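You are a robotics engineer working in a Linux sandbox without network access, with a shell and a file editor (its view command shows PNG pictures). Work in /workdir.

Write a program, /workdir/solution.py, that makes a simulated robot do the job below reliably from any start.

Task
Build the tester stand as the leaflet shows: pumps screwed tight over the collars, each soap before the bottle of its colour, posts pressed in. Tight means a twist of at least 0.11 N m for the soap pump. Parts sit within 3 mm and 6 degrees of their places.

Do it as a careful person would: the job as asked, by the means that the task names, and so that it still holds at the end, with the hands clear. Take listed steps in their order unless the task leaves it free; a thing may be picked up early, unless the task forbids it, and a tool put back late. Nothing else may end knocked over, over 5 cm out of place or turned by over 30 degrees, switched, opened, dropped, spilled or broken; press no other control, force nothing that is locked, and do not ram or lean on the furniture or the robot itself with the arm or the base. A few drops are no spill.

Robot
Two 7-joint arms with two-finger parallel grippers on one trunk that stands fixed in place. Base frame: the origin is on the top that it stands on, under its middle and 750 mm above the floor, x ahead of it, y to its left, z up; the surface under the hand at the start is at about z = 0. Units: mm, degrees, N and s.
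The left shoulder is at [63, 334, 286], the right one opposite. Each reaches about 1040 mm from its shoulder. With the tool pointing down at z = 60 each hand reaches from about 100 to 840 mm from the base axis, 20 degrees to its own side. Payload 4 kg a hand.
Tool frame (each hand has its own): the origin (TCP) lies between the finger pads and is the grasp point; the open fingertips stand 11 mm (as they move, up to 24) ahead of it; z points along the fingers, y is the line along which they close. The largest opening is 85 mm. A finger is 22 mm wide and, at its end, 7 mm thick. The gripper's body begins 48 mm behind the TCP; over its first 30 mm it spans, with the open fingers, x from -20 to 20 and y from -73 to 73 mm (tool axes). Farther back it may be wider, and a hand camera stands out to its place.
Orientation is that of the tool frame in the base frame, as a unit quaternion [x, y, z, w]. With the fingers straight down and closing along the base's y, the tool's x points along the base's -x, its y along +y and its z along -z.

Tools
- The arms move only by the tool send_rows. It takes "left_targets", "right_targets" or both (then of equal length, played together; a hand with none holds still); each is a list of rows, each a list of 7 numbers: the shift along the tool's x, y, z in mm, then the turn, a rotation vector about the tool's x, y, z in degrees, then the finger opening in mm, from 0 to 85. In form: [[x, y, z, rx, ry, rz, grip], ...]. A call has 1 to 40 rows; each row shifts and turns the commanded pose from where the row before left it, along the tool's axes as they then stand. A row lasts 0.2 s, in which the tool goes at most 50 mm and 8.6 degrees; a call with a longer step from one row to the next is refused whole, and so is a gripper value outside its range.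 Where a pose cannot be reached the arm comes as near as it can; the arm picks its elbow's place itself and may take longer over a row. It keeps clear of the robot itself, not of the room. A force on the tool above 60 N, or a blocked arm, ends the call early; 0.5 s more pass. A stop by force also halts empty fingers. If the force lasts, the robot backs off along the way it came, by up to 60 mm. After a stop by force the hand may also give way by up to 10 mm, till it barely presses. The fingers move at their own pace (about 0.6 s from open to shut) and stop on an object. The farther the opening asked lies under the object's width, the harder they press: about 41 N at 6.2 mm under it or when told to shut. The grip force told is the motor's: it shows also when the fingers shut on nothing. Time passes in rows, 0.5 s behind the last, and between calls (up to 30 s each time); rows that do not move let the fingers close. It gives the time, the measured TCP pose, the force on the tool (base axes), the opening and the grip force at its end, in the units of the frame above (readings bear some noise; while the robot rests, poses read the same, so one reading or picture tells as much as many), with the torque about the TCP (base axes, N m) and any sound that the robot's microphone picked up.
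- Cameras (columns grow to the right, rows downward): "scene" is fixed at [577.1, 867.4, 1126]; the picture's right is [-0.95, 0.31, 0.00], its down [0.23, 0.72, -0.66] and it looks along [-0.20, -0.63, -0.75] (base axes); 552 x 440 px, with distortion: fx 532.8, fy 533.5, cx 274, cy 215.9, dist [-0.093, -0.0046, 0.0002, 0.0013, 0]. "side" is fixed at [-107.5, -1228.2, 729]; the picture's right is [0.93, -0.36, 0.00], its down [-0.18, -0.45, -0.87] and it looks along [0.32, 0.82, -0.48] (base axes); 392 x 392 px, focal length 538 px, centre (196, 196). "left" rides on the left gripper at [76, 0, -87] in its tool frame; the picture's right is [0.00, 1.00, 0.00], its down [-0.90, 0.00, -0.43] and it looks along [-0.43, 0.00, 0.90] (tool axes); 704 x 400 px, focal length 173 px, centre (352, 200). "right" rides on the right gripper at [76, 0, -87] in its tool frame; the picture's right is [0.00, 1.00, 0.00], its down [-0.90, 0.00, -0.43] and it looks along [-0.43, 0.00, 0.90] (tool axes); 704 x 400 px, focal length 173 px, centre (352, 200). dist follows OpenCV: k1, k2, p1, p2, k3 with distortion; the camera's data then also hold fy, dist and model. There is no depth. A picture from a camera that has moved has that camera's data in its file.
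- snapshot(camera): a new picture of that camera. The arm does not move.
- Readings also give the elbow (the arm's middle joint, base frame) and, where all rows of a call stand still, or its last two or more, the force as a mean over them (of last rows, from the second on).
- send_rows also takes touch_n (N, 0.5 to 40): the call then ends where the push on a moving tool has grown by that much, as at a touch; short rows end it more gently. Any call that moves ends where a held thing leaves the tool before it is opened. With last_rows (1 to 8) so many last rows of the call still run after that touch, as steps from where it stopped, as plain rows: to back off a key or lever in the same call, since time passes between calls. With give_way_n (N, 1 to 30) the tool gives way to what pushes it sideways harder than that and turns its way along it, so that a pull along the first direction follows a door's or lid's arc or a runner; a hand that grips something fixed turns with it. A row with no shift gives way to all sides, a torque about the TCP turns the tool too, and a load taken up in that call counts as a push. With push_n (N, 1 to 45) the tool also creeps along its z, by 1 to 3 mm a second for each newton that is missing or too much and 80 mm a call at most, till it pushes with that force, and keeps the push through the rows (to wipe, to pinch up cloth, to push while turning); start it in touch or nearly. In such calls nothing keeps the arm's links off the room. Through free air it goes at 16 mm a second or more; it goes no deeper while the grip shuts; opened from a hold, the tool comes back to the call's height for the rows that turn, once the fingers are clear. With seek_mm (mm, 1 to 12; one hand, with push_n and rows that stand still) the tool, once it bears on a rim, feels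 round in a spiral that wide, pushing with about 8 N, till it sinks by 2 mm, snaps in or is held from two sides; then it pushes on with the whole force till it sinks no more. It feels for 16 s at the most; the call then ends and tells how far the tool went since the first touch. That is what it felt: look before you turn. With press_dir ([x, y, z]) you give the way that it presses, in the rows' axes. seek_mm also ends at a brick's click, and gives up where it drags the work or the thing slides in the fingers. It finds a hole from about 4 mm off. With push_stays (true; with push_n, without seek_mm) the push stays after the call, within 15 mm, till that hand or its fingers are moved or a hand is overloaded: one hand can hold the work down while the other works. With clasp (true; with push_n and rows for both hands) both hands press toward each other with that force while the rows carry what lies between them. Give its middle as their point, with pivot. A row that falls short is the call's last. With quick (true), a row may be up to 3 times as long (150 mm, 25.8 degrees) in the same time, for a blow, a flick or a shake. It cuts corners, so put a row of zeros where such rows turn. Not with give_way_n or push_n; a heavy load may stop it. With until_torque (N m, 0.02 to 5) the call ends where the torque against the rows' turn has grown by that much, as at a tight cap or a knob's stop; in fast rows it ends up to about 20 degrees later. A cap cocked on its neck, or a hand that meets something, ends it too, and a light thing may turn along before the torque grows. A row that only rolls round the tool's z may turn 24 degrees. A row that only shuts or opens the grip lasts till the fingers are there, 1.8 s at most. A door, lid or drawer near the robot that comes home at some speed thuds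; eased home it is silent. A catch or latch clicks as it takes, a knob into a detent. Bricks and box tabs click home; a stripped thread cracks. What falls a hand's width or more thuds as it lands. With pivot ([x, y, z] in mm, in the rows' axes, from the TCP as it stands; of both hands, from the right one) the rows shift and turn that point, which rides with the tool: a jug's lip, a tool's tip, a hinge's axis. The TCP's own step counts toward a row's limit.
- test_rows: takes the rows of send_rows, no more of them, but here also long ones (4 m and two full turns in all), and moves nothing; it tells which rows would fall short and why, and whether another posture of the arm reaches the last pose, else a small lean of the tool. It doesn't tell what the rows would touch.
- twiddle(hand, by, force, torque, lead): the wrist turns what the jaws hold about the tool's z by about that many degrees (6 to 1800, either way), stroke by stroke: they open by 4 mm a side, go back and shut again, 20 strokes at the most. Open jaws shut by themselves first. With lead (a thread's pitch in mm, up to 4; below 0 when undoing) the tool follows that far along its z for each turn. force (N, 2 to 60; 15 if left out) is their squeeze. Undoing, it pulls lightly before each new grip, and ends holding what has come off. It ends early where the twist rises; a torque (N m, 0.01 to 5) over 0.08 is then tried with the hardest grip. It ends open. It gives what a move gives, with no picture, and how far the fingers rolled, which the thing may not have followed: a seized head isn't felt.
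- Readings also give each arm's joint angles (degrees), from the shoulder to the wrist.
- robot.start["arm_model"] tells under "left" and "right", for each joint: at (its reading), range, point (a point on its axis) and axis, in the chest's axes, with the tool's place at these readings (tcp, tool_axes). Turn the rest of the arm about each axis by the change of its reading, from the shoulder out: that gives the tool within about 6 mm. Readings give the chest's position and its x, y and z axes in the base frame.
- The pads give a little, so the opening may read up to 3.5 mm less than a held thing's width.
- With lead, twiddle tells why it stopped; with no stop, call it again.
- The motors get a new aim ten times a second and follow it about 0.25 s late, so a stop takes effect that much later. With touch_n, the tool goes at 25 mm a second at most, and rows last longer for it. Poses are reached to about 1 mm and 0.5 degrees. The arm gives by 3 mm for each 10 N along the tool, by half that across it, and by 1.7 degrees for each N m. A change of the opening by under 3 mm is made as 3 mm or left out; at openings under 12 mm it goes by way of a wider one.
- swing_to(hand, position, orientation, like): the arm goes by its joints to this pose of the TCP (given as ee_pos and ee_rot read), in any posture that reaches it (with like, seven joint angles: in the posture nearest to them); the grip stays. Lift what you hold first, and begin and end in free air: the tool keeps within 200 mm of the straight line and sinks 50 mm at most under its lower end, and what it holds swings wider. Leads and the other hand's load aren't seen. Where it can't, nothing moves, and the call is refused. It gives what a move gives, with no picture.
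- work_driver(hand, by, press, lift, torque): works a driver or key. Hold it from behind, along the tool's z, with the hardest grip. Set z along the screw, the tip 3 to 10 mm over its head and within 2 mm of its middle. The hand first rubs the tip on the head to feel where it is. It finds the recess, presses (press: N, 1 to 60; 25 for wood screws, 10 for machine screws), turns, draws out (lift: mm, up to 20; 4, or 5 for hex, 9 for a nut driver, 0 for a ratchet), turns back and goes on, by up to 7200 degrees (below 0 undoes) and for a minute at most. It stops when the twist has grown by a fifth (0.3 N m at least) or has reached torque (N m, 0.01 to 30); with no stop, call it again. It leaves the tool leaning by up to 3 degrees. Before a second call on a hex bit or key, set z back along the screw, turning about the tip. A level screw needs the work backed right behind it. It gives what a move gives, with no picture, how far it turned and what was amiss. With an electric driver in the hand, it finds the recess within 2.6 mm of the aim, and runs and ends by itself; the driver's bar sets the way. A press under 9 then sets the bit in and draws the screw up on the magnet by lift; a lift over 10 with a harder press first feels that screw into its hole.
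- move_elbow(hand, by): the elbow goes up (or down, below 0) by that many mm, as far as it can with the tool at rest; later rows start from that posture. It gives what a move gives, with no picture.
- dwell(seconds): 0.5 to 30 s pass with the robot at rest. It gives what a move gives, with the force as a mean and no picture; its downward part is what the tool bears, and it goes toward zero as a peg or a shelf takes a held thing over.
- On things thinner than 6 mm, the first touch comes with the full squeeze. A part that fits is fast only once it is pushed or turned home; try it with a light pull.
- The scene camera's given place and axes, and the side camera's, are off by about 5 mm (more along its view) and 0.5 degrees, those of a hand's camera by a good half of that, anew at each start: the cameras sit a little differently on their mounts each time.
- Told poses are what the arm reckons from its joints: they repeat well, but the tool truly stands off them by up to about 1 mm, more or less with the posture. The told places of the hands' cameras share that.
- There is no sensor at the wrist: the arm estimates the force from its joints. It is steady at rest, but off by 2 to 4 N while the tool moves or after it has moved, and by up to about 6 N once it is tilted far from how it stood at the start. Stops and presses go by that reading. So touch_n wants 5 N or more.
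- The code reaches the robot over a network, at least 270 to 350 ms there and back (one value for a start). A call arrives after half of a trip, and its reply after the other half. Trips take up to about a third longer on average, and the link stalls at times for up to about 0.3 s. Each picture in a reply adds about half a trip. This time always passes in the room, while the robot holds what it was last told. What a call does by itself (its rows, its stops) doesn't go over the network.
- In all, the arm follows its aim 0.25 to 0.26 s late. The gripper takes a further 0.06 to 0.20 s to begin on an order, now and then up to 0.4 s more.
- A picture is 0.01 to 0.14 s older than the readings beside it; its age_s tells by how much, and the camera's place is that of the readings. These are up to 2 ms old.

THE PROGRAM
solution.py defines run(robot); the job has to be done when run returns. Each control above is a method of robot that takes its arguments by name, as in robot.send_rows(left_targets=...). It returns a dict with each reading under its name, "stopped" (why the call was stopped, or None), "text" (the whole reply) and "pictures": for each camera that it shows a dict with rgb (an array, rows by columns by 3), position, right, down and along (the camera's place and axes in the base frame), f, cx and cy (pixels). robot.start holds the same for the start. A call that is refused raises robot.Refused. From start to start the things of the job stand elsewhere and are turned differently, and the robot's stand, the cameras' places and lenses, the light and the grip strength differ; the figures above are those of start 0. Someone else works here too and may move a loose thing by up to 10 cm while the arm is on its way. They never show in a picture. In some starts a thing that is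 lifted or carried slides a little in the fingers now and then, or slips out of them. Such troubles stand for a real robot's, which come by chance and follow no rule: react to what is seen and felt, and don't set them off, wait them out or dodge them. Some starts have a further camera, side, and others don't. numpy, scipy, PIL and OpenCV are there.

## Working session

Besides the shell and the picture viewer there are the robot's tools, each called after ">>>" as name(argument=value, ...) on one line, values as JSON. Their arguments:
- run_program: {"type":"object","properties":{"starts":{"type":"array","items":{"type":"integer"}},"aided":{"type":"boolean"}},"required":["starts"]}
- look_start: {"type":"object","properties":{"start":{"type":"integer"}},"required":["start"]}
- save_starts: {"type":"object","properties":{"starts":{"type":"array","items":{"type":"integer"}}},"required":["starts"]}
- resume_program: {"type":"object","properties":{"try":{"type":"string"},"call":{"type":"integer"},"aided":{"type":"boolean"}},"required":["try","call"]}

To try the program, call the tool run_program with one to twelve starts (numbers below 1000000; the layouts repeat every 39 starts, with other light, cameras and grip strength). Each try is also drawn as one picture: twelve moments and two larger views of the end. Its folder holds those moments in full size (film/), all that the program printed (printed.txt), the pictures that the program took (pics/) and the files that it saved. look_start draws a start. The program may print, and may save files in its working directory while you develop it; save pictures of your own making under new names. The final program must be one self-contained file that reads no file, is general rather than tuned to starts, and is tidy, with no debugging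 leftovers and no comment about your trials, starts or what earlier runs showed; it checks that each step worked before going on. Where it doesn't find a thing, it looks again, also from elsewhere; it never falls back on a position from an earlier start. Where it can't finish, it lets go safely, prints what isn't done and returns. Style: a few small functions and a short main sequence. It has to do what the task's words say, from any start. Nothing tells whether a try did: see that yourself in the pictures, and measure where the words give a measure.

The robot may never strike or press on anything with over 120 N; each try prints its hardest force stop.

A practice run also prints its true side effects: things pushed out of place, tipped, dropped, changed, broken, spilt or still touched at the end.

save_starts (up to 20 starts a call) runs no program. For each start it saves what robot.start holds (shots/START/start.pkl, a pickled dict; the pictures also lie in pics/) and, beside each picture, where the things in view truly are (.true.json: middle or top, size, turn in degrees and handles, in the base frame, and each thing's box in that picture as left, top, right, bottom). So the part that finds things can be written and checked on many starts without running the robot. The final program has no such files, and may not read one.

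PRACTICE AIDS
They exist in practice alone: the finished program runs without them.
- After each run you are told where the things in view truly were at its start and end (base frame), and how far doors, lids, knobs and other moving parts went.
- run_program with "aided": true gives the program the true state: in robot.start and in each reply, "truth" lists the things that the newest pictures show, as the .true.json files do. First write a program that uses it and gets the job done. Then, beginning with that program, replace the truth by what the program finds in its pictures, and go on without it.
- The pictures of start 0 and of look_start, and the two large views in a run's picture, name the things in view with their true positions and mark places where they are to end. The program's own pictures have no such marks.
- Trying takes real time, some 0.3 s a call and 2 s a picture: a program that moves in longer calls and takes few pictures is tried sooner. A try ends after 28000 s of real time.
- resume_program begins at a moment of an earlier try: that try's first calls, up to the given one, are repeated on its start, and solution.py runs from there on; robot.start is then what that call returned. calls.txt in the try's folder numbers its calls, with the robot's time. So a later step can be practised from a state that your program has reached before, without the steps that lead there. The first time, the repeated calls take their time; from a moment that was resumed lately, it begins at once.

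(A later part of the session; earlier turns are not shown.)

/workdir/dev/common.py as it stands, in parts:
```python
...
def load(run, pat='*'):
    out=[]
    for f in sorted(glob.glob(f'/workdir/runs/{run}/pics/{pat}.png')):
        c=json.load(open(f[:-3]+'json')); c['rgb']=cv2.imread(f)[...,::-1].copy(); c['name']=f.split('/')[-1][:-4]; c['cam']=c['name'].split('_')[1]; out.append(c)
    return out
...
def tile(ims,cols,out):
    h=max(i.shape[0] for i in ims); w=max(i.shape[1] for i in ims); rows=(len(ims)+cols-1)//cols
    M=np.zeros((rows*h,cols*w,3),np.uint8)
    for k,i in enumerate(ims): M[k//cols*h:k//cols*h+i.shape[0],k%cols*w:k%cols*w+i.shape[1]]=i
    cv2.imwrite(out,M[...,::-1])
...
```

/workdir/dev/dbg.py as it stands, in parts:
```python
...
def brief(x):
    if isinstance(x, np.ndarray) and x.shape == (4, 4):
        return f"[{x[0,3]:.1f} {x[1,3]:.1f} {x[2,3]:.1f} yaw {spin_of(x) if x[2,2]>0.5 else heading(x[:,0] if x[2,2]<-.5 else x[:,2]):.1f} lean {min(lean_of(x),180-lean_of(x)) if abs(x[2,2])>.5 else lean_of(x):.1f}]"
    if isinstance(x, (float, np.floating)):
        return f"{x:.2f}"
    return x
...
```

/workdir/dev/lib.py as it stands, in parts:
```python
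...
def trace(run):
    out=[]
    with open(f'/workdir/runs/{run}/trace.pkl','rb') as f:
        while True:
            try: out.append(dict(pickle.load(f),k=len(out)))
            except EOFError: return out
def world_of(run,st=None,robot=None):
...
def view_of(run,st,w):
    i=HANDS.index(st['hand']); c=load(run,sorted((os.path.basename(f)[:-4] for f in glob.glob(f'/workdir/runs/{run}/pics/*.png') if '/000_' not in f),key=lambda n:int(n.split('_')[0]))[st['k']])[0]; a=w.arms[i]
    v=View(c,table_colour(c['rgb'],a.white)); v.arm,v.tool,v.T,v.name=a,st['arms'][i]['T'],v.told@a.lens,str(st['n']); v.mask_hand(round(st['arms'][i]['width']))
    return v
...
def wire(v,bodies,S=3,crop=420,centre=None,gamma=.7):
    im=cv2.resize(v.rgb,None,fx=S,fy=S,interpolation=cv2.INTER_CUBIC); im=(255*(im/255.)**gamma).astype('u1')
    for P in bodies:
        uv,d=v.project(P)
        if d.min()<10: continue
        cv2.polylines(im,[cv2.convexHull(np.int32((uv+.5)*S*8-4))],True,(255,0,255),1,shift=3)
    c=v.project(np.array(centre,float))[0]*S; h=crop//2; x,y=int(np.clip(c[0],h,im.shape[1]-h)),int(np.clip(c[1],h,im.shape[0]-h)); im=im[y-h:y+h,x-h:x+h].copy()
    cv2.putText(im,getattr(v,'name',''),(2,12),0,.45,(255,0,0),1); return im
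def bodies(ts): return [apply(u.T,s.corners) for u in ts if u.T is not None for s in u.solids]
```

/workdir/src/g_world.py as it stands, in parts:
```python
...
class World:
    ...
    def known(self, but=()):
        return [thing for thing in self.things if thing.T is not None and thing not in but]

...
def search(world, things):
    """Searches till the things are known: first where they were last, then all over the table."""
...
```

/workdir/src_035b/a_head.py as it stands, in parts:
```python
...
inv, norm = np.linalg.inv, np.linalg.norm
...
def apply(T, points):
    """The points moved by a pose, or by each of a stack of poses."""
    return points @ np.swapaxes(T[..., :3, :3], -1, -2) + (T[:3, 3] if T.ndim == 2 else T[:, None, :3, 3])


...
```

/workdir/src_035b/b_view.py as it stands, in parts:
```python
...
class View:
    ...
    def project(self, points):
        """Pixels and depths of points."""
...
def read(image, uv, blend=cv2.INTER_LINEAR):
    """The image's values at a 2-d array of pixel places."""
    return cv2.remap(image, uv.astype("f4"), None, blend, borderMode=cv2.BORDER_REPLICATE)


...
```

View /workdir/runs/036_start6/film.png

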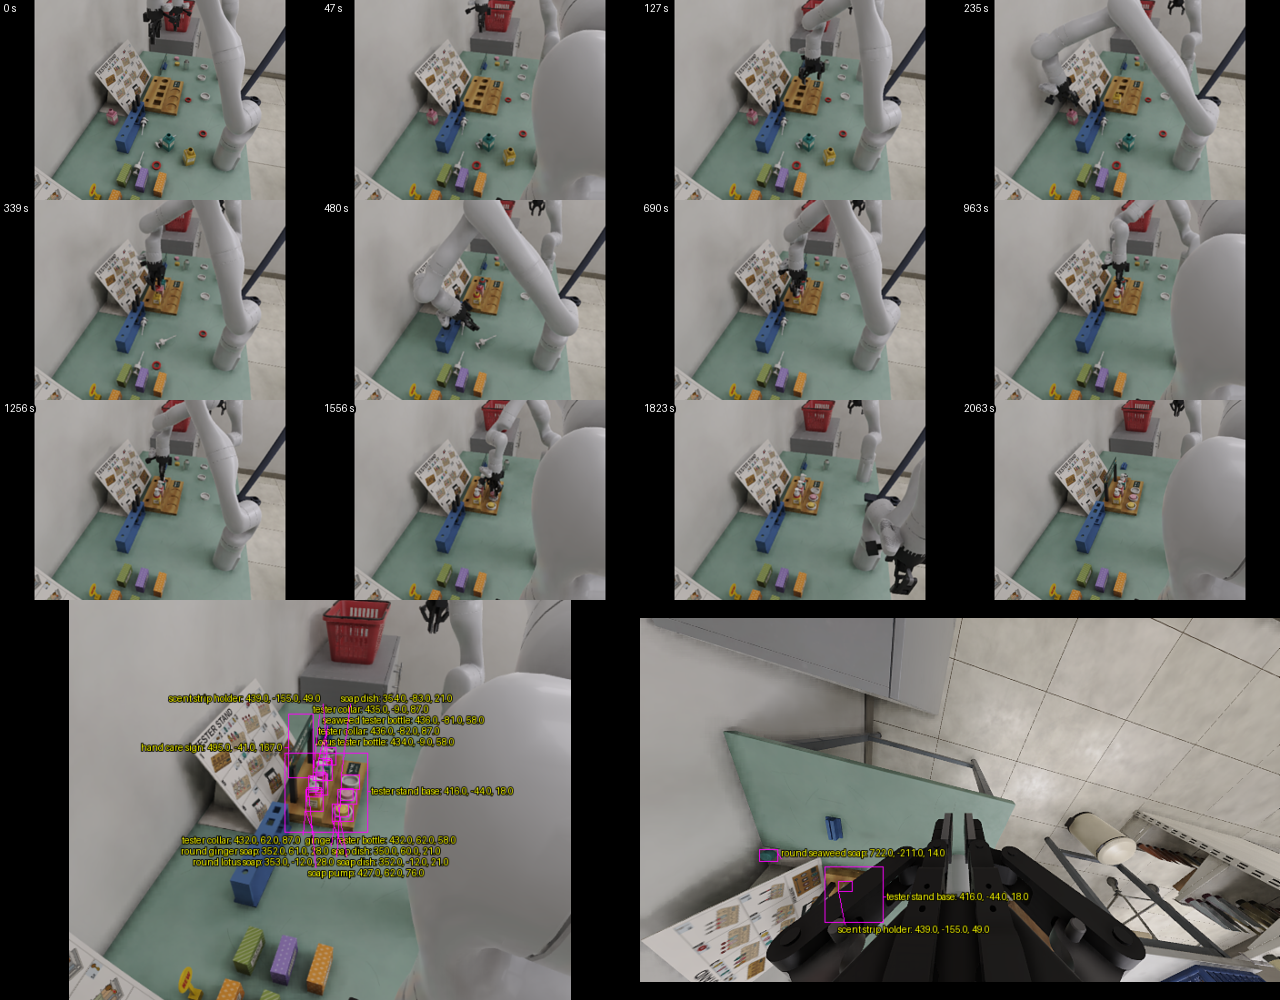

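```bash
cd /workdir && n=$(grep -n "no hand gets at the post" runs/036_start67/log.txt | head -1 | cut -d: -f1); sed -n "$((n-32)),$((n+60))p" runs/036_start67/log.txt | grep "^#" | cut -c1-230; for r in 4 54 68; do echo == $r; grep -B7 -A22 "did not get hold" runs/036_start$r/log.txt | grep -E "plan|find|TROUBLE|touch_n|w0.0" | cut -c1-190 | head -16; done
```

```text
#467 t1527 c163 plan post [505.4 103.9 4.0 yaw 90.0 lean 0.0]  0.06 right [505.4 103.9 143.2 yaw 90.0 lean 0.0] [498.0 -53.2 149.2 yaw 89.3 lean 0.0] 16
#473 t1544 c164 hold post 0.75  [0.  0.  3.3] [0. 0.] 0
#473 t1544 c164 track 0.95 [2.1 0.4] ERR [ 0.3 -2.4 -0. ] tilt 0 -0.44
#475 t1549 c164 hold post 0.80  [ 0.  -0.  -0.1] [-0.   0.1] 0
#475 t1549 c164 track 0.90 [ 0.6 -0.2] ERR [ 0.1 -3.  -0. ] tilt 0 -0.01
#477 t1555 c164 short 4.50 4.30  [-0.2  0.8]
#480 t1561 c164 STEP post at [100, 79] [509.1 68.6 4.0 yaw 90.8 lean 0.0]  [0.1] inf None
#482 t1565 c165 find post 0.22  [527.2 -16.4 4.0 yaw -82.8 lean 0.0] moved 86.94 10
#482 t1565 c165 plan post [527.0 -16.7 4.0 yaw -84.3 lean 0.0]  0.12 right [527.0 -16.7 143.2 yaw 95.7 lean 0.0] [495.1 -256.5 149.2 yaw 88.9 lean 0.0] 16
#488 t1575 c167 find post 0.19  [532.2 -143.7 17.4 yaw 89.1 lean 93.3] moved 127.82 10
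#488 t1575 c167 plan post [532.4 -144.9 13.2 yaw 89.2 lean 91.6]  inf None None None None
#488 t1575 c167 TROUBLE post at [100, 79] no hand gets at the post  
#490 t1580 c169 STEP post at [100, 79] [532.4 -144.9 13.2 yaw 89.2 lean 91.6]  [inf] inf None
#500 t1598 c175 find post 0.29  [505.1 58.9 4.0 yaw -87.0 lean 0.0] moved 205.75 24
#500 t1598 c175 find post 0.30  [505.1 58.9 4.0 yaw -86.9 lean 0.0] moved 0.06 2
#500 t1598 c175 TROUBLE post at [100, 79] no hand gets at the post  
#502 t1606 c175 STEP post at [100, 79] [505.1 58.9 4.0 yaw -86.9 lean 0.0]  [0.2] inf None
#504 t1609 c176 find post 0.23  [505.6 55.9 4.0 yaw -89.3 lean 0.0] moved 3.03 2
#504 t1609 c176 plan post [505.5 55.9 4.0 yaw -90.7 lean 0.0]  0.11 right [505.5 55.9 143.2 yaw 89.3 lean 0.0] [495.1 -256.5 149.2 yaw 88.9 lean 0.0] 16
#510 t1618 c177 find post 0.14  [505.6 58.1 4.0 yaw -90.3 lean 0.0] moved 2.22 2
#510 t1618 c177 plan post [505.5 57.9 4.0 yaw -90.5 lean 0.0]  0.10 right [505.5 57.9 143.2 yaw 89.5 lean 0.0] [495.1 -256.5 149.2 yaw 88.9 lean 0.0] 16
#516 t1635 c177 hold post 0.83  [0.  0.2 2.6] [0.1 0. ] 0
#516 t1635 c177 track 0.94 [-2.6  0.3] ERR [ 0.4 -0.4 -0. ] tilt 0 0.27
#518 t1639 c177 hold post 0.75  [ 0.  -0.   0.5] [-0.   0.1] 0
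#518 t1639 c177 track 0.90 [-0.3 -0.2] ERR [ 0.3 -0.  -0. ] tilt 0 0.08
#520 t1645 c177 short 3.94 3.84  [ 0.2 -0.4]
#523 t1651 c178 STEP sign at [0, 79] [477.8 -456.2 5.0 yaw -94.3 lean 0.0]  [0.2] inf None
#529 t1660 c179 find sign 0.27  [477.8 -456.4 5.0 yaw -94.4 lean 0.0] moved 0.17 2
#529 t1660 c179 plan sign [477.8 -456.4 5.0 yaw -94.4 lean 0.0] ERR [-0.2 -0.4  0. ] tilt 0 0.17 right [477.8 -456.4 71.2 yaw 85.6 lean 0.0] [497.2 -153.1 202.2 yaw 89.2 lean 0.0] 3
== 4
#610 t2114 c320 find pink soap 0.66  [177.6 -245.6 0.0 yaw 63.8 lean 0.0] moved 0.32 2
#610 t2114 c321 plan pink soap [177.8 -245.4 0.0 yaw 63.6 lean 0.0] ERR [-0.2  0.6  0. ] tilt 0 3.27 right [180.8 -241.9 38.5 yaw 48.6 lean 30.0] [308.6 155.9 55.5 yaw 166.6 lean 30.0] 39
  612 t2121 r send_ {'touch_n': 8} [180.4 -242.1 39.2 yaw 48.6 lean 30.0] w49.2 F[0.  1.5 0.2] q3 -10 q7 -8 
  613 t2122 r send_  [180.5 -241.9 39.3 yaw 48.6 lean 30.0] w0.0 F[0.1 1.5 0.3] q3 -10 q7 -8 
#613 t2122 c321 TROUBLE pink soap at [-34, -62] the fingers did not get hold of the pink soap  
#617 t2130 c323 find pink soap 0.88  [205.2 -182.5 0.0 yaw 24.1 lean 0.0] moved 68.62 4
#617 t2130 c324 plan pink soap [205.2 -182.5 0.0 yaw 23.7 lean 0.0] ERR [0.2 0.5 0. ] tilt 0 2.83 right [205.5 -180.2 38.7 yaw 83.7 lean 20.0] [313.0 157.2 55.7 yaw 91.6 lean 20.0] 39
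#619 t2135 c325 find pink soap 0.70  [205.2 -182.5 0.0 yaw 23.9 lean 0.0] moved 0.08 2
#619 t2135 c325 plan pink soap [205.2 -182.5 0.0 yaw 23.9 lean 0.0] ERR [0.2 0.5 0. ] tilt 0 2.74 right [205.5 -180.2 38.7 yaw 83.9 lean 20.0] [313.0 157.2 55.7 yaw 91.6 lean 20.0] 39
  621 t2141 r send_ {'touch_n': 8} [205.5 -180.3 38.5 yaw 83.7 lean 20.1] w49.2 F[1.5 0.7 0.7] q3 -15 q7 -5 
  623 t2146 r send_ {'touch_n': 9} [205.2 -180.1 83.3 yaw 83.7 lean 20.0] w38.4 F[-0.2  1.7 -2.4] q3 -20 q7 1 
  626 t2156 r send_ {'touch_n': 8} [313.8 157.9 76.8 yaw 91.9 lean 20.2] w38.4 F[ 0.7  0.7 -1.3] q3 -20 q7 14 
== 54
#495 t1622 c198 find holder 0.74  [381.1 -487.1 -0.0 yaw 39.0 lean 0.0] moved 0.34 2
#495 t1622 c199 plan holder [381.2 -487.3 -0.0 yaw 38.7 lean 0.0] ERR [-0.8  0.7 28.5] tilt 0 0.09 right [381.7 -488.4 58.2 yaw -66.3 lean 5.0] [376.6 -224.5 70.2 yaw 48.2 lean 5.0] 40
  497 t1629 r send_ {'touch_n': 8} [381.0 -488.0 58.8 yaw -66.4 lean 4.7] w50.4 F[0.4 0.3 1.8] q3 28 q7 -7 
  498 t1630 r send_  [381.5 -488.6 59.4 yaw -66.4 lean 4.7] w0.0 F[0.4 0.8 0.6] q3 28 q7 -8 
#498 t1630 c199 TROUBLE holder at [112, 19] the fingers did not get hold of the holder  
#502 t1637 c200 find holder 0.91  [442.3 -482.0 0.0 yaw 57.5 lean 0.0] moved 61.33 4
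#502 t1637 c200 plan holder [442.3 -482.0 0.0 yaw 57.1 lean 0.0] ERR [-0.7  1.  28.5] tilt 0 0.09 right [443.3 -482.7 58.2 yaw -32.9 lean 5.0] [376.6 -224.5 70.2 yaw 48.2 lean 5.0] 40
#504 t1641 c201 find holder 0.75  [441.8 -481.4 0.0 yaw 56.3 lean 0.0] moved 0.79 2
#504 t1641 c201 plan holder [442.3 -481.9 0.0 yaw 54.9 lean 0.0] ERR [-0.7  1.1 28.5] tilt 0 0.08 right [443.2 -482.5 58.2 yaw -35.1 lean 5.0] [376.6 -224.5 70.2 yaw 48.2 lean 5.0] 40
  506 t1648 r send_ {'touch_n': 8} [443.3 -482.3 57.9 yaw -35.1 lean 4.7] w50.0 F[0.7 1.7 3.1] q3 24 q7 8 
  508 t1653 r send_ {'touch_n': 9} [443.1 -482.3 102.6 yaw -35.1 lean 4.7] w39.5 F[2.9 1.2 1.7] q3 26 q7 6 
  511 t1659 r send_ {'touch_n': 8} [376.5 -224.3 104.4 yaw 48.3 lean 4.8] w39.5 F[0.5 0.7 3.2] q3 5 q7 28 
== 68
#173 t505 c109 find collar 0.96  [220.0 392.4 0.0 yaw -52.5 lean 0.0] moved 0.10 2
#173 t505 c110 plan collar [220.0 392.4 0.0 yaw -52.7 lean 0.0] ERR [-0.   0.4  0. ] tilt 0 2.41 right [219.8 391.1 24.1 yaw 82.3 lean 10.0] [421.9 -84.5 106.1 yaw 13.4 lean 10.0] 38
  175 t512 r send_ {'touch_n': 8} [220.0 390.8 23.3 yaw 82.0 lean 10.0] w48.0 F[ 0.8 -0.2  1.3] q3 -27 q7 -7 
  176 t514 r send_  [219.1 391.8 25.2 yaw 81.9 lean 10.1] w0.0 F[ 0.4 -1.1  3. ] q3 -28 q7 -7 
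#176 t514 c110 TROUBLE collar at [38, 19] the fingers did not get hold of the collar  
#183 t538 c113 find collar 0.84  [192.8 442.9 0.0 yaw -102.0 lean 0.0] moved 57.36 4
#183 t538 c114 plan collar [192.8 442.9 0.0 yaw -101.5 lean 0.0] ERR [ 1.8 -0.1  0. ] tilt 0 1.99 left [197.1 445.8 26.0 yaw 33.5 lean 30.0] [420.5 -88.6 108.0 yaw -121.6 lean 30.0] 38
#185 t541 c114 find collar 0.65  [192.5 443.5 0.0 yaw -101.6 lean 0.0] moved 0.62 2
#185 t541 c115 plan collar [192.6 443.2 0.0 yaw -101.6 lean 0.0] ERR [1.6 0.2 0. ] tilt 0 1.97 left [196.9 446.1 26.0 yaw 33.4 lean 30.0] [420.5 -88.6 108.0 yaw -121.6 lean 30.0] 38
  187 t549 l send_ {'touch_n': 8} [198.2 446.3 26.8 yaw 33.5 lean 30.1] w48.4 F[ 1.8 -0.6  1.4] q3 38 q7 38 
  189 t554 l send_ {'touch_n': 9} [197.2 445.8 70.9 yaw 33.5 lean 29.9] w37.6 F[ 2.7  0.6 -0.1] q3 43 q7 35 
#475 t1507 c180 find pink soap 0.48  [343.2 -5.0 20.7 yaw 16.0 lean 5.3] moved 4.55 4
#475 t1507 c180 plan pink soap [342.9 -4.6 20.9 yaw 16.3 lean 6.7] ERR [-1.1  1.5  3.8] tilt 0 0.38 right [346.1 -7.4 57.1 yaw 31.5 lean 6.7] [343.6 -9.8 53.4 yaw 43.6 lean 0.0] 39
  477 t1514 r send_ {'touch_n': 8} [345.2 -6.7 57.2 yaw 31.4 lean 6.7] w48.8 F[ 1.5 -1.4  1.2] q3 -14 q7 -16 
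  478 t1515 r send_  [349.2 -7.1 62.9 yaw 31.3 lean 6.3] w0.0 F[ 3.2 -4.4 13.4] q3 -13 q7 -16 
#478 t1515 c180 TROUBLE pink soap at [-34, -62] the fingers did not get hold of the pink soap  
```

```bash
cd /workdir && cat dev/seats.sh; for r in $(ls runs | grep ^036); do echo -n "$r: "; grep -E "^#.* (pump [0-9]|stroke .* the twist|undo)" runs/$r/log.txt | awk '{ if ($4=="pump") printf "%s%.0f ", ($(NF-2)>95?"l":"T"), ($(NF-2)>95? ($NF+90-7+540)%360-180 : $NF+90); else if ($4=="stroke") printf "(%d) ", $7; else printf "U " }'; echo; done
```

```text
#!/bin/bash
for r in "$@"; do echo "== $r"; grep -E "^#[0-9]+ t[0-9]+ c[0-9]+ (seat|pump|stroke)" runs/$r/log.txt | awk '{ if ($4=="seat") printf "(by %.0f z %.1f) ", $5,$6; else if ($4=="pump") {printf "N%.0f ", $NF} else if ($4=="stroke" && /torque/) printf "TOTAL %s ", $7; if (p) {print ""; p=0}; if ($4=="stroke" && /torque/) p=1 }'; echo; done
036_start17: U U U U U U U l-177 l-6 l-2 (722) T2 U U U U U l-10 l-2 (722) T-1 U U U U U U l-91 l-8 l-2 (722) T-4 
036_start18: U U U U U U U U l-58 l-10 l2 (732) T1 U U U U U l-20 l-2 (722) T-1 U U U U l-33 l1 (731) T-1 
036_start37: U U U U U U U U U U U U l150 l3 (722) T4 U U U U l167 l5 l2 (722) T-4 U U U U U U U l-76 l-1 (722) T-2 
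036_start4: U U U U U U U U U U U U U U l-54 l163 l5 l1 (722) T-2 U U U U l171 l12 l-3 (723) T-6 U U U U U l-12 l10 l1 (722) T-4 U U U U U U U l109 l-155 l5 l-3 l2 (722) T0 
036_start42: U U U U U U U l21 l-1 (722) T-2 U U U U U U U l-7 l-2 (722) T-5 U U U U U U U l134 l3 (722) T1 
036_start49: U U U U U U U U U U l-162 l8 l-1 (732) T0 U U U U l20 l-162 l0 (722) T3 U U U U U U l-145 l-3 l-4 l10 l-5 (722) T-1 
036_start54: U U U U U U U U U U U l10 l7 l26 l172 l2 (722) T-3 U U U U l-136 l7 l-0 (722) T-4 U U U U U U U U l96 l3 (722) T-4 
036_start6: U U U U U U U U l-78 l0 (722) T-1 U U U U U U U U U l-158 l1 (723) T2 U U U U U U U l-126 l2 (722) T-1 
036_start62: U U U U U U U U U U l-129 l24 l-4 l2 (722) T-0 U U U U U U U l-125 l-2 (722) T-0 U U U U U U U l-124 l2 (723) T0 
036_start67: U U U U U U U l65 l-0 (722) T-3 U U U U l4 l-0 (722) T-5 U U U U U U U l99 l177 l11 l0 (732) T-2 
036_start68: U U U U U U U U U U l-21 l4 l0 (722) T-2 U U U U l-144 l-0 (722) T2 U U U U l115 l-1 (723) T3 
036_start8: U U U U U U U U U l94 l4 l-1 (722) T2 U U U U l5 l-167 l-1 (722) T1 U U U U U U U l-147 l-5 l-1 (722) T-3 
```

```bash
cd /workdir && cat dev/spot.py | head -30; sed -n 20,60p dev/lib.py; python3 - <<'EOF'
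exec(open('/workdir/dev/lib.py').read())
w=world_of('036_start6')
for t in w.known():
    if t.kind in('leaflet','wall','rack','foot'): print(t,brief(t.T))
L=[t for t in w.known() if t.kind=='leaflet']
for l in L: print(apply(inv(l.T),np.array([722,-211,14.])))
print(apply(inv(w.table),np.array([722,-211,14.])))
EOF
```

```text
# spot.py run:x,y ... : survey views nearest to the spot, with the model
exec(open('/workdir/dev/lib.py').read())
ims=[]
for item in sys.argv[1:]:
    run,xy=item.split(':'); run=run.replace('s','_start'); c=np.r_[list(map(float,xy.split(','))),15]
    w=world_of(run); tr=trace(run)[:10]
    sts=sorted(tr,key=lambda s:norm(apply(s['arms'][HANDS.index(s['hand'])]['T'],CAMERA)[:2]-c[:2]))[:2]
    for st in sts:
        v=view_of(run,st,w); v.name=run+':'+v.name
        ims.append(wire(v,bodies([t for t in w.known() if t.kind in('pump','carton','rack','flag')]),S=3.5,crop=440,centre=c,gamma=.7))
tile(ims,4,'/workdir/view/a.png')
    for a,d in zip(w.arms,st['arms']):
        a.lens,a.rest,a.white=d['lens'],d['rest'],d['white']
        if robot is None: a.T,a.opening,a.hold=d['T'],d['opening'],d['hold']; a.held=ths[d['held']] if d['held'] is not None else None
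    if robot is None: w.active=next((a for a in w.arms if a.hand==st['active']),None)
    return w
def view_of(run,st,w):
    i=HANDS.index(st['hand']); c=load(run,sorted((os.path.basename(f)[:-4] for f in glob.glob(f'/workdir/runs/{run}/pics/*.png') if '/000_' not in f),key=lambda n:int(n.split('_')[0]))[st['k']])[0]; a=w.arms[i]
    v=View(c,table_colour(c['rgb'],a.white)); v.arm,v.tool,v.T,v.name=a,st['arms'][i]['T'],v.told@a.lens,str(st['n']); v.mask_hand(round(st['arms'][i]['width']))
    return v
def at(run,n):
    st=next(s for s in trace(run) if s['n']>=n); w=world_of(run,st); return w,view_of(run,st,w)
def wire(v,bodies,S=3,crop=420,centre=None,gamma=.7):
    im=cv2.resize(v.rgb,None,fx=S,fy=S,interpolation=cv2.INTER_CUBIC); im=(255*(im/255.)**gamma).astype('u1')
    for P in bodies:
        uv,d=v.project(P)
        if d.min()<10: continue
        cv2.polylines(im,[cv2.convexHull(np.int32((uv+.5)*S*8-4))],True,(255,0,255),1,shift=3)
    c=v.project(np.array(centre,float))[0]*S; h=crop//2; x,y=int(np.clip(c[0],h,im.shape[1]-h)),int(np.clip(c[1],h,im.shape[0]-h)); im=im[y-h:y+h,x-h:x+h].copy()
    cv2.putText(im,getattr(v,'name',''),(2,12),0,.45,(255,0,0),1); return im
def bodies(ts): return [apply(u.T,s.corners) for u in ts if u.T is not None for s in u.solids]
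leaflet [652.5 -26.3 0.0 yaw 0.8 lean 0.0]
leaflet [646.3 852.0 0.0 yaw 0.2 lean 0.0]
rack [505.3 263.5 0.0 yaw 90.1 lean 0.0]
foot [494.8 -385.7 0.0 yaw 93.7 lean 0.0]
None wall [755.0 -620.0 0.0 yaw 0.0 lean 0.0]
[  66.9 -185.7   14. ]
[   71.8 -1063.3    14. ]
[-33. 409.  14.]
```

```bash
cd /workdir && python3 - <<'EOF'
exec(open('/workdir/dev/lib.py').read())
run='036_start6'; c=np.array([722,-211,14.]); ims=[]
tr=[s for s in trace(run) if 490<s['n']<596]
out=[]
for st in tr:
    w=world_of(run,st); v=view_of(run,st,w); uv,d=v.project(c)
    if d>20 and 0<uv[0]<704 and 0<uv[1]<400 and not v.blind[int(uv[1]),int(uv[0])]:
        out.append((norm(v.T[:3,3]-c),v,w))
out=[o for o in out if o[1].T[1,3]<-200]
out.sort(key=lambda o:o[0])
for d,v,w in out[:6]:
    ims.append(wire(v,bodies([t for t in w.known() if t.kind in('leaflet',)]),S=3.5,crop=400,centre=c,gamma=.7)); print(v.name,d,v.T[:3,3])
tile(ims,3,'/workdir/view/a.png')
EOF
```

```text
493 321.4389407555861 [ 688.6 -271.6  327.9]
503 321.49570981008816 [ 688.4 -270.7  328.1]
505 328.0155836814142 [ 640.5 -270.1  326.2]
495 329.99949794645653 [ 640.4 -269.2  328.4]
501 370.7123576673242 [ 639.6 -390.9  327.5]
491 372.3057634088849 [ 639.3 -390.9  329.3]
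```

View /workdir/view/a.png

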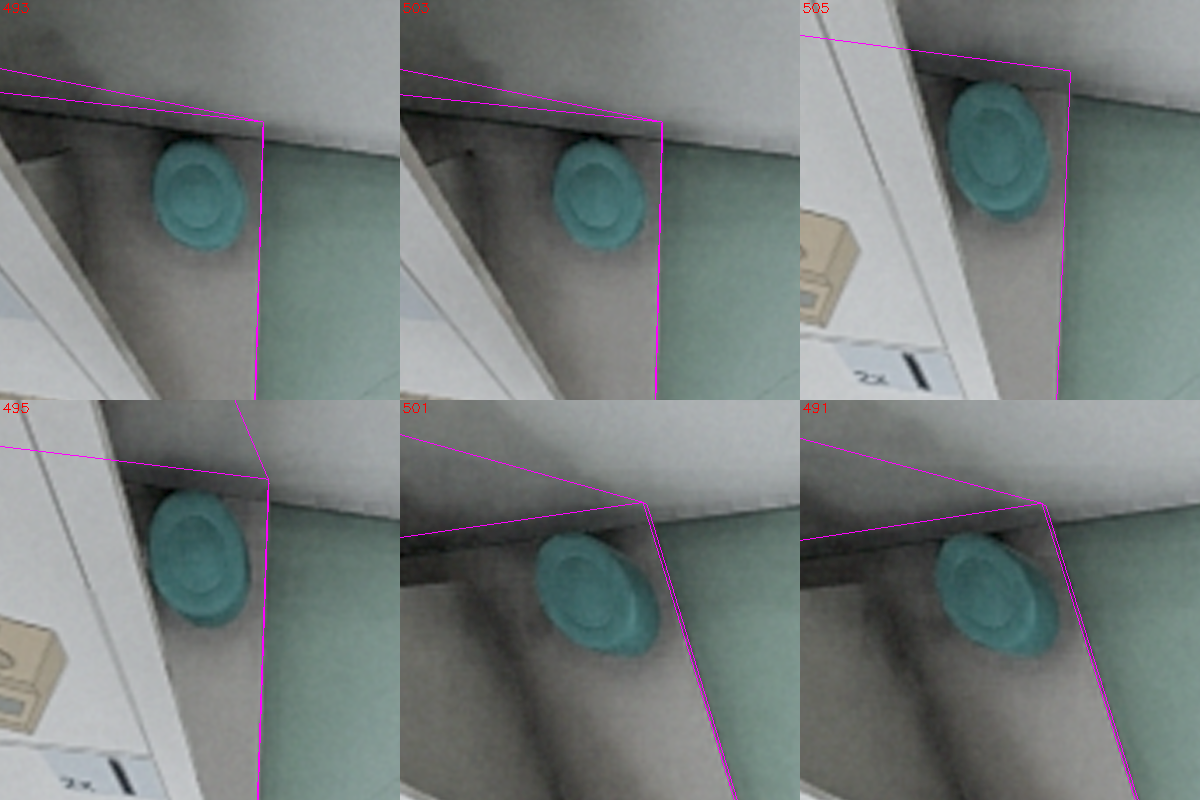

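```bash
cd /workdir && for f in runs/028_*/log.txt runs/03[1-6]_*/log.txt; do grep -B1 "TROUBLE.*slipped" $f | grep -v "^--" | paste - - | awk -v r=$(basename $(dirname $f)) '{s=$0; match(s,/\[[-0-9. ]+ yaw [-0-9.]+ lean [0-9.]+\]/); p=substr(s,RSTART,RLENGTH); match(s,/the [a-z ]+ slipped/); t=substr(s,RSTART+4,RLENGTH-12); match(s,/row [0-9]+/); w=substr(s,RSTART,RLENGTH); print r, t, p, (s~/touch_n/?"touch":"carry"), w, (s~/thud/?"thud":"")}'; done
```

```text
028_start10 yellow bottle [638.2 381.3 210.1 yaw 87.3 lean 14.6] carry row 12 thud
028_start10 sign [481.8 -220.5 109.9 yaw -87.6 lean 5.0] touch row 11 
028_start23 collar [433.4 -30.1 158.1 yaw 28.7 lean 0.3] carry row 17 thud
028_start23 dish [187.1 -354.1 57.1 yaw 35.4 lean 9.7] touch row 8 
028_start29 yellow soap [543.8 -149.4 147.7 yaw 70.3 lean 0.2] carry row 10 thud
031_start11 collar [103.4 197.8 157.7 yaw -135.2 lean 9.8] carry row 6 thud
031_start21 dish [354.9 -494.9 79.5 yaw -60.3 lean 9.5] carry row 5 
031_start24 pump [311.8 184.3 226.6 yaw 88.3 lean 37.6] carry row 16 thud
031_start24 yellow soap [374.5 -289.1 96.1 yaw 19.7 lean 4.5] carry row 3 
031_start26 pump [552.2 396.5 223.0 yaw 105.7 lean 18.8] carry row 19 thud
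031_start26 sign [437.5 -204.8 220.2 yaw -98.9 lean 0.3] carry row 6 
031_start30 collar [337.9 356.4 160.2 yaw -13.3 lean 29.1] carry row 17 thud
031_start31 sign [465.7 -320.3 113.5 yaw 89.5 lean 0.3] touch row 12 
032_start10 teal soap [404.8 -176.9 97.0 yaw -34.0 lean 0.1] carry row 4 
032_start36 yellow bottle [433.8 228.6 136.4 yaw 73.8 lean 4.6] carry row 6 
032_start38 yellow soap [415.2 82.2 195.1 yaw -5.8 lean 4.6] carry row 12 thud
035_start13 dish [617.7 -115.2 74.4 yaw -67.6 lean 10.3] touch row 12 
035_start4 pump [479.9 314.5 225.4 yaw -127.5 lean 0.4] carry row 26 thud
036_start4 pink bottle [261.7 368.5 133.5 yaw -9.4 lean 28.3] carry row 5 
036_start4 pump [566.0 467.2 63.6 yaw -120.1 lean 35.5] touch row 10 
036_start6 pump [352.2 224.2 49.4 yaw 44.8 lean 2.2] touch row 11 
036_start6 dish [288.1 -11.9 78.8 yaw -2.2 lean 0.3] carry row 10 
036_start6 teal soap [636.1 -273.0 250.4 yaw 113.0 lean 3.3] carry row 14 thud
036_start68 teal bottle [228.3 36.8 134.6 yaw -60.4 lean 18.5] carry row 7 
036_start68 pink soap [342.9 -9.4 69.6 yaw 133.8 lean 5.3] touch row 4 
036_start8 dish [472.3 -524.0 46.0 yaw 31.5 lean 0.3] touch row 5 
```

```bash
cd /workdir && grep -E "(plan|sits) .*tilt ([1-9][0-9]+)" runs/03[1-6]_*/log.txt runs/028_*/log.txt | grep -v "plan pump" | sed -E 's/^runs\///; s/\/log.txt//' | awk '{s=$0; match(s,/tilt [0-9]+/); print $1,$4,$5,$6,substr(s,RSTART,RLENGTH)}' | head -30; python3 - <<'EOF'
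import json,glob
d=json.load(open(glob.glob('/workdir/shots/0/pics/*scene*.true.json')[0]))
d=d.get('things',d) if isinstance(d,dict) else d
for t in d[:5]: print(t)
EOF
```

```text
031_start11:#140 plan collar [153.9 tilt 180
031_start11:#146 plan collar [152.9 tilt 180
031_start11:#159 sits collar 0.96 tilt 180
032_start36:#54 plan yellow bottle tilt 91
032_start36:#60 plan yellow bottle tilt 91
032_start36:#73 plan yellow bottle tilt 90
032_start36:#79 plan yellow bottle tilt 90
032_start38:#477 plan yellow soap tilt 180
032_start38:#483 plan yellow soap tilt 180
032_start38:#489 plan yellow soap tilt 180
032_start38:#502 sits yellow soap tilt 180
034_start0:#577 sits sign 0.19 tilt 69
036_start4:#86 plan pink bottle tilt 90
036_start4:#92 plan pink bottle tilt 90
028_start29:#495 plan yellow soap tilt 180
028_start29:#497 plan yellow soap tilt 180
028_start29:#510 sits yellow soap tilt 180
{'name': 'tester stand base', 'centre': [328.0, -116.0, 18.0], 'size': [310.0, 204.0, 36.0], 'yaw': 84.0, 'tilt': 0, 'foot_top_z': [0.0, 36.0], 'box': [212, 160, 303, 259]}
{'name': 'ginger tester bottle', 'centre': [191.0, 422.0, 46.0], 'size': [40.0, 40.0, 92.0], 'yaw': 128.0, 'tilt': 0, 'foot_top_z': [0.0, 92.0], 'box': [370, 338, 397, 373]}
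{'name': 'tester collar', 'centre': [256.0, 334.0, 5.0], 'size': [38.0, 38.0, 10.0], 'yaw': -77.0, 'tilt': 0, 'foot_top_z': [0.0, 10.0], 'box': [331, 329, 348, 345]}
{'name': 'soap dish', 'centre': [154.0, -68.0, 9.0], 'size': [56.0, 56.0, 18.0], 'yaw': -102.0, 'tilt': 0, 'foot_top_z': [0.0, 18.0], 'box': [308, 197, 328, 215]}
{'name': 'round ginger soap', 'centre': [284.0, -424.0, 11.0], 'size': [39.0, 39.0, 22.0], 'yaw': 176.0, 'tilt': 0, 'foot_top_z': [0.0, 22.0], 'box': [234, 132, 247, 144]}
```

```bash
cd /workdir && grep -E "^#(4[6-9][0-9]|50[0-9]) .*(plan|sits) yellow soap" runs/032_start38/log.txt | cut -c1-120; grep -E "(plan|sits) yellow soap" runs/028_start29/log.txt | cut -c1-120;  grep -E "^#1[2-6][0-9] .*(plan|sits) collar" runs/031_start11/log.txt | cut -c1-120; python3 - <<'EOF'
exec(open('/workdir/dev/lib.py').read())
import re
ims=[]
for run,kind,lo,hi in (('032_start38','yellow soap',0,999),('028_start29','yellow soap',0,999),('031_start11','collar',120,160)):
    L=[l for l in open(f'/workdir/runs/{run}/log.txt') if re.match(r'#\d+ \S+ \S+ (plan|sits) '+kind,l) and lo<int(l.split()[0][1:])<hi]
    first=[l for l in L if 'tilt 0' in l and 'plan' in l][-1]; last=[l for l in L if 'tilt 180' in l and 'plan' in l][-1]
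    for l in (first,last):
        n=int(l.split()[0][1:]); c=np.array(list(map(float,re.search(r'\[(\S+) (\S+) (\S+) yaw',l).groups())))+[0,0,10]
        st=next(s for s in trace(run) if s['n']>=n); w=world_of(run,st); v=view_of(run,st,w); v.name=run+' '+v.name+(' up' if l is first else ' flipped')
        ims.append(wire(v,[],S=4.5,crop=360,centre=c,gamma=1.0))
tile([ims[i] for i in (0,2,4,1,3,5)],3,'/workdir/view/a.png')
EOF
```

```text
#477 t1580 c181 plan yellow soap [411.6 58.5 33.8 yaw 79.0 lean 11.7] ERR [-0.1 -0.7 -2.4] tilt 180 0.40 right [409.4 52
#483 t1590 c183 plan yellow soap [411.2 57.3 36.3 yaw -117.7 lean 1.1] ERR [0.2 0.5 0.3] tilt 180 0.35 right [410.9 57.5
#489 t1600 c186 plan yellow soap [411.0 56.9 36.4 yaw -117.8 lean 3.0] ERR [0.2 0.5 0.3] tilt 180 0.30 right [411.5 58.2
#502 t1631 c186 sits yellow soap 0.84 ERR [-1.1 -1.6  0.4] tilt 180 0.24 0.75 0.10 [ 0.4 -0.5  0.4]
#473 t1601 c128 plan yellow soap [599.6 -400.0 0.0 yaw 138.3 lean 0.0] ERR [ 0.6 -0.   0. ] tilt 0 0.21 right [599.6 -40
#475 t1605 c129 plan yellow soap [599.8 -400.3 0.0 yaw 137.6 lean 0.0] ERR [ 0.8 -0.3  0. ] tilt 0 0.21 right [599.8 -40
#495 t1663 c137 plan yellow soap [532.8 -178.6 0.0 yaw 119.2 lean 0.0] ERR [-0.2 -0.6  0. ] tilt 180 1.11 left [532.8 -1
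#497 t1668 c139 plan yellow soap [532.9 -178.6 0.0 yaw 119.3 lean 0.0] ERR [-0.1 -0.6  0. ] tilt 180 1.12 left [532.9 -1
#510 t1700 c140 sits yellow soap 0.85 ERR [-0.4  0.7  0.4] tilt 180 0.25 0.94 0.03 [-0.3 -0.8  0.4]
#122 t356 c62 plan collar [380.6 425.5 0.0 yaw -157.5 lean 0.0] ERR [-0.4 -0.5  0. ] tilt 0 0.11 left [381.4 426.6 24.1 
#124 t360 c63 plan collar [380.6 425.6 0.0 yaw -157.2 lean 0.0] ERR [-0.4 -0.4  0. ] tilt 0 0.11 left [381.4 426.6 24.1 
#137 t390 c64 sits collar 0.73 ERR [ 0.2 -0.   0.1] tilt 0 0.41 0.94 0.55 [0.5 0.8 0.1]
#140 t408 c68 plan collar [153.9 183.4 2.6 yaw -113.2 lean 1.2] ERR [-0.2 -1.5  2.6] tilt 180 0.20 right [154.7 183.2 26
#146 t420 c70 plan collar [152.9 183.9 -0.5 yaw -113.0 lean 0.6] ERR [-1.1 -1.  -0.5] tilt 180 0.46 right [153.4 183.9 2
#159 t450 c71 sits collar 0.96 ERR [-0.8 -0.4 -0.4] tilt 180 0.59 0.48 0.32 [ 0.2  0.2 -0.4]
```

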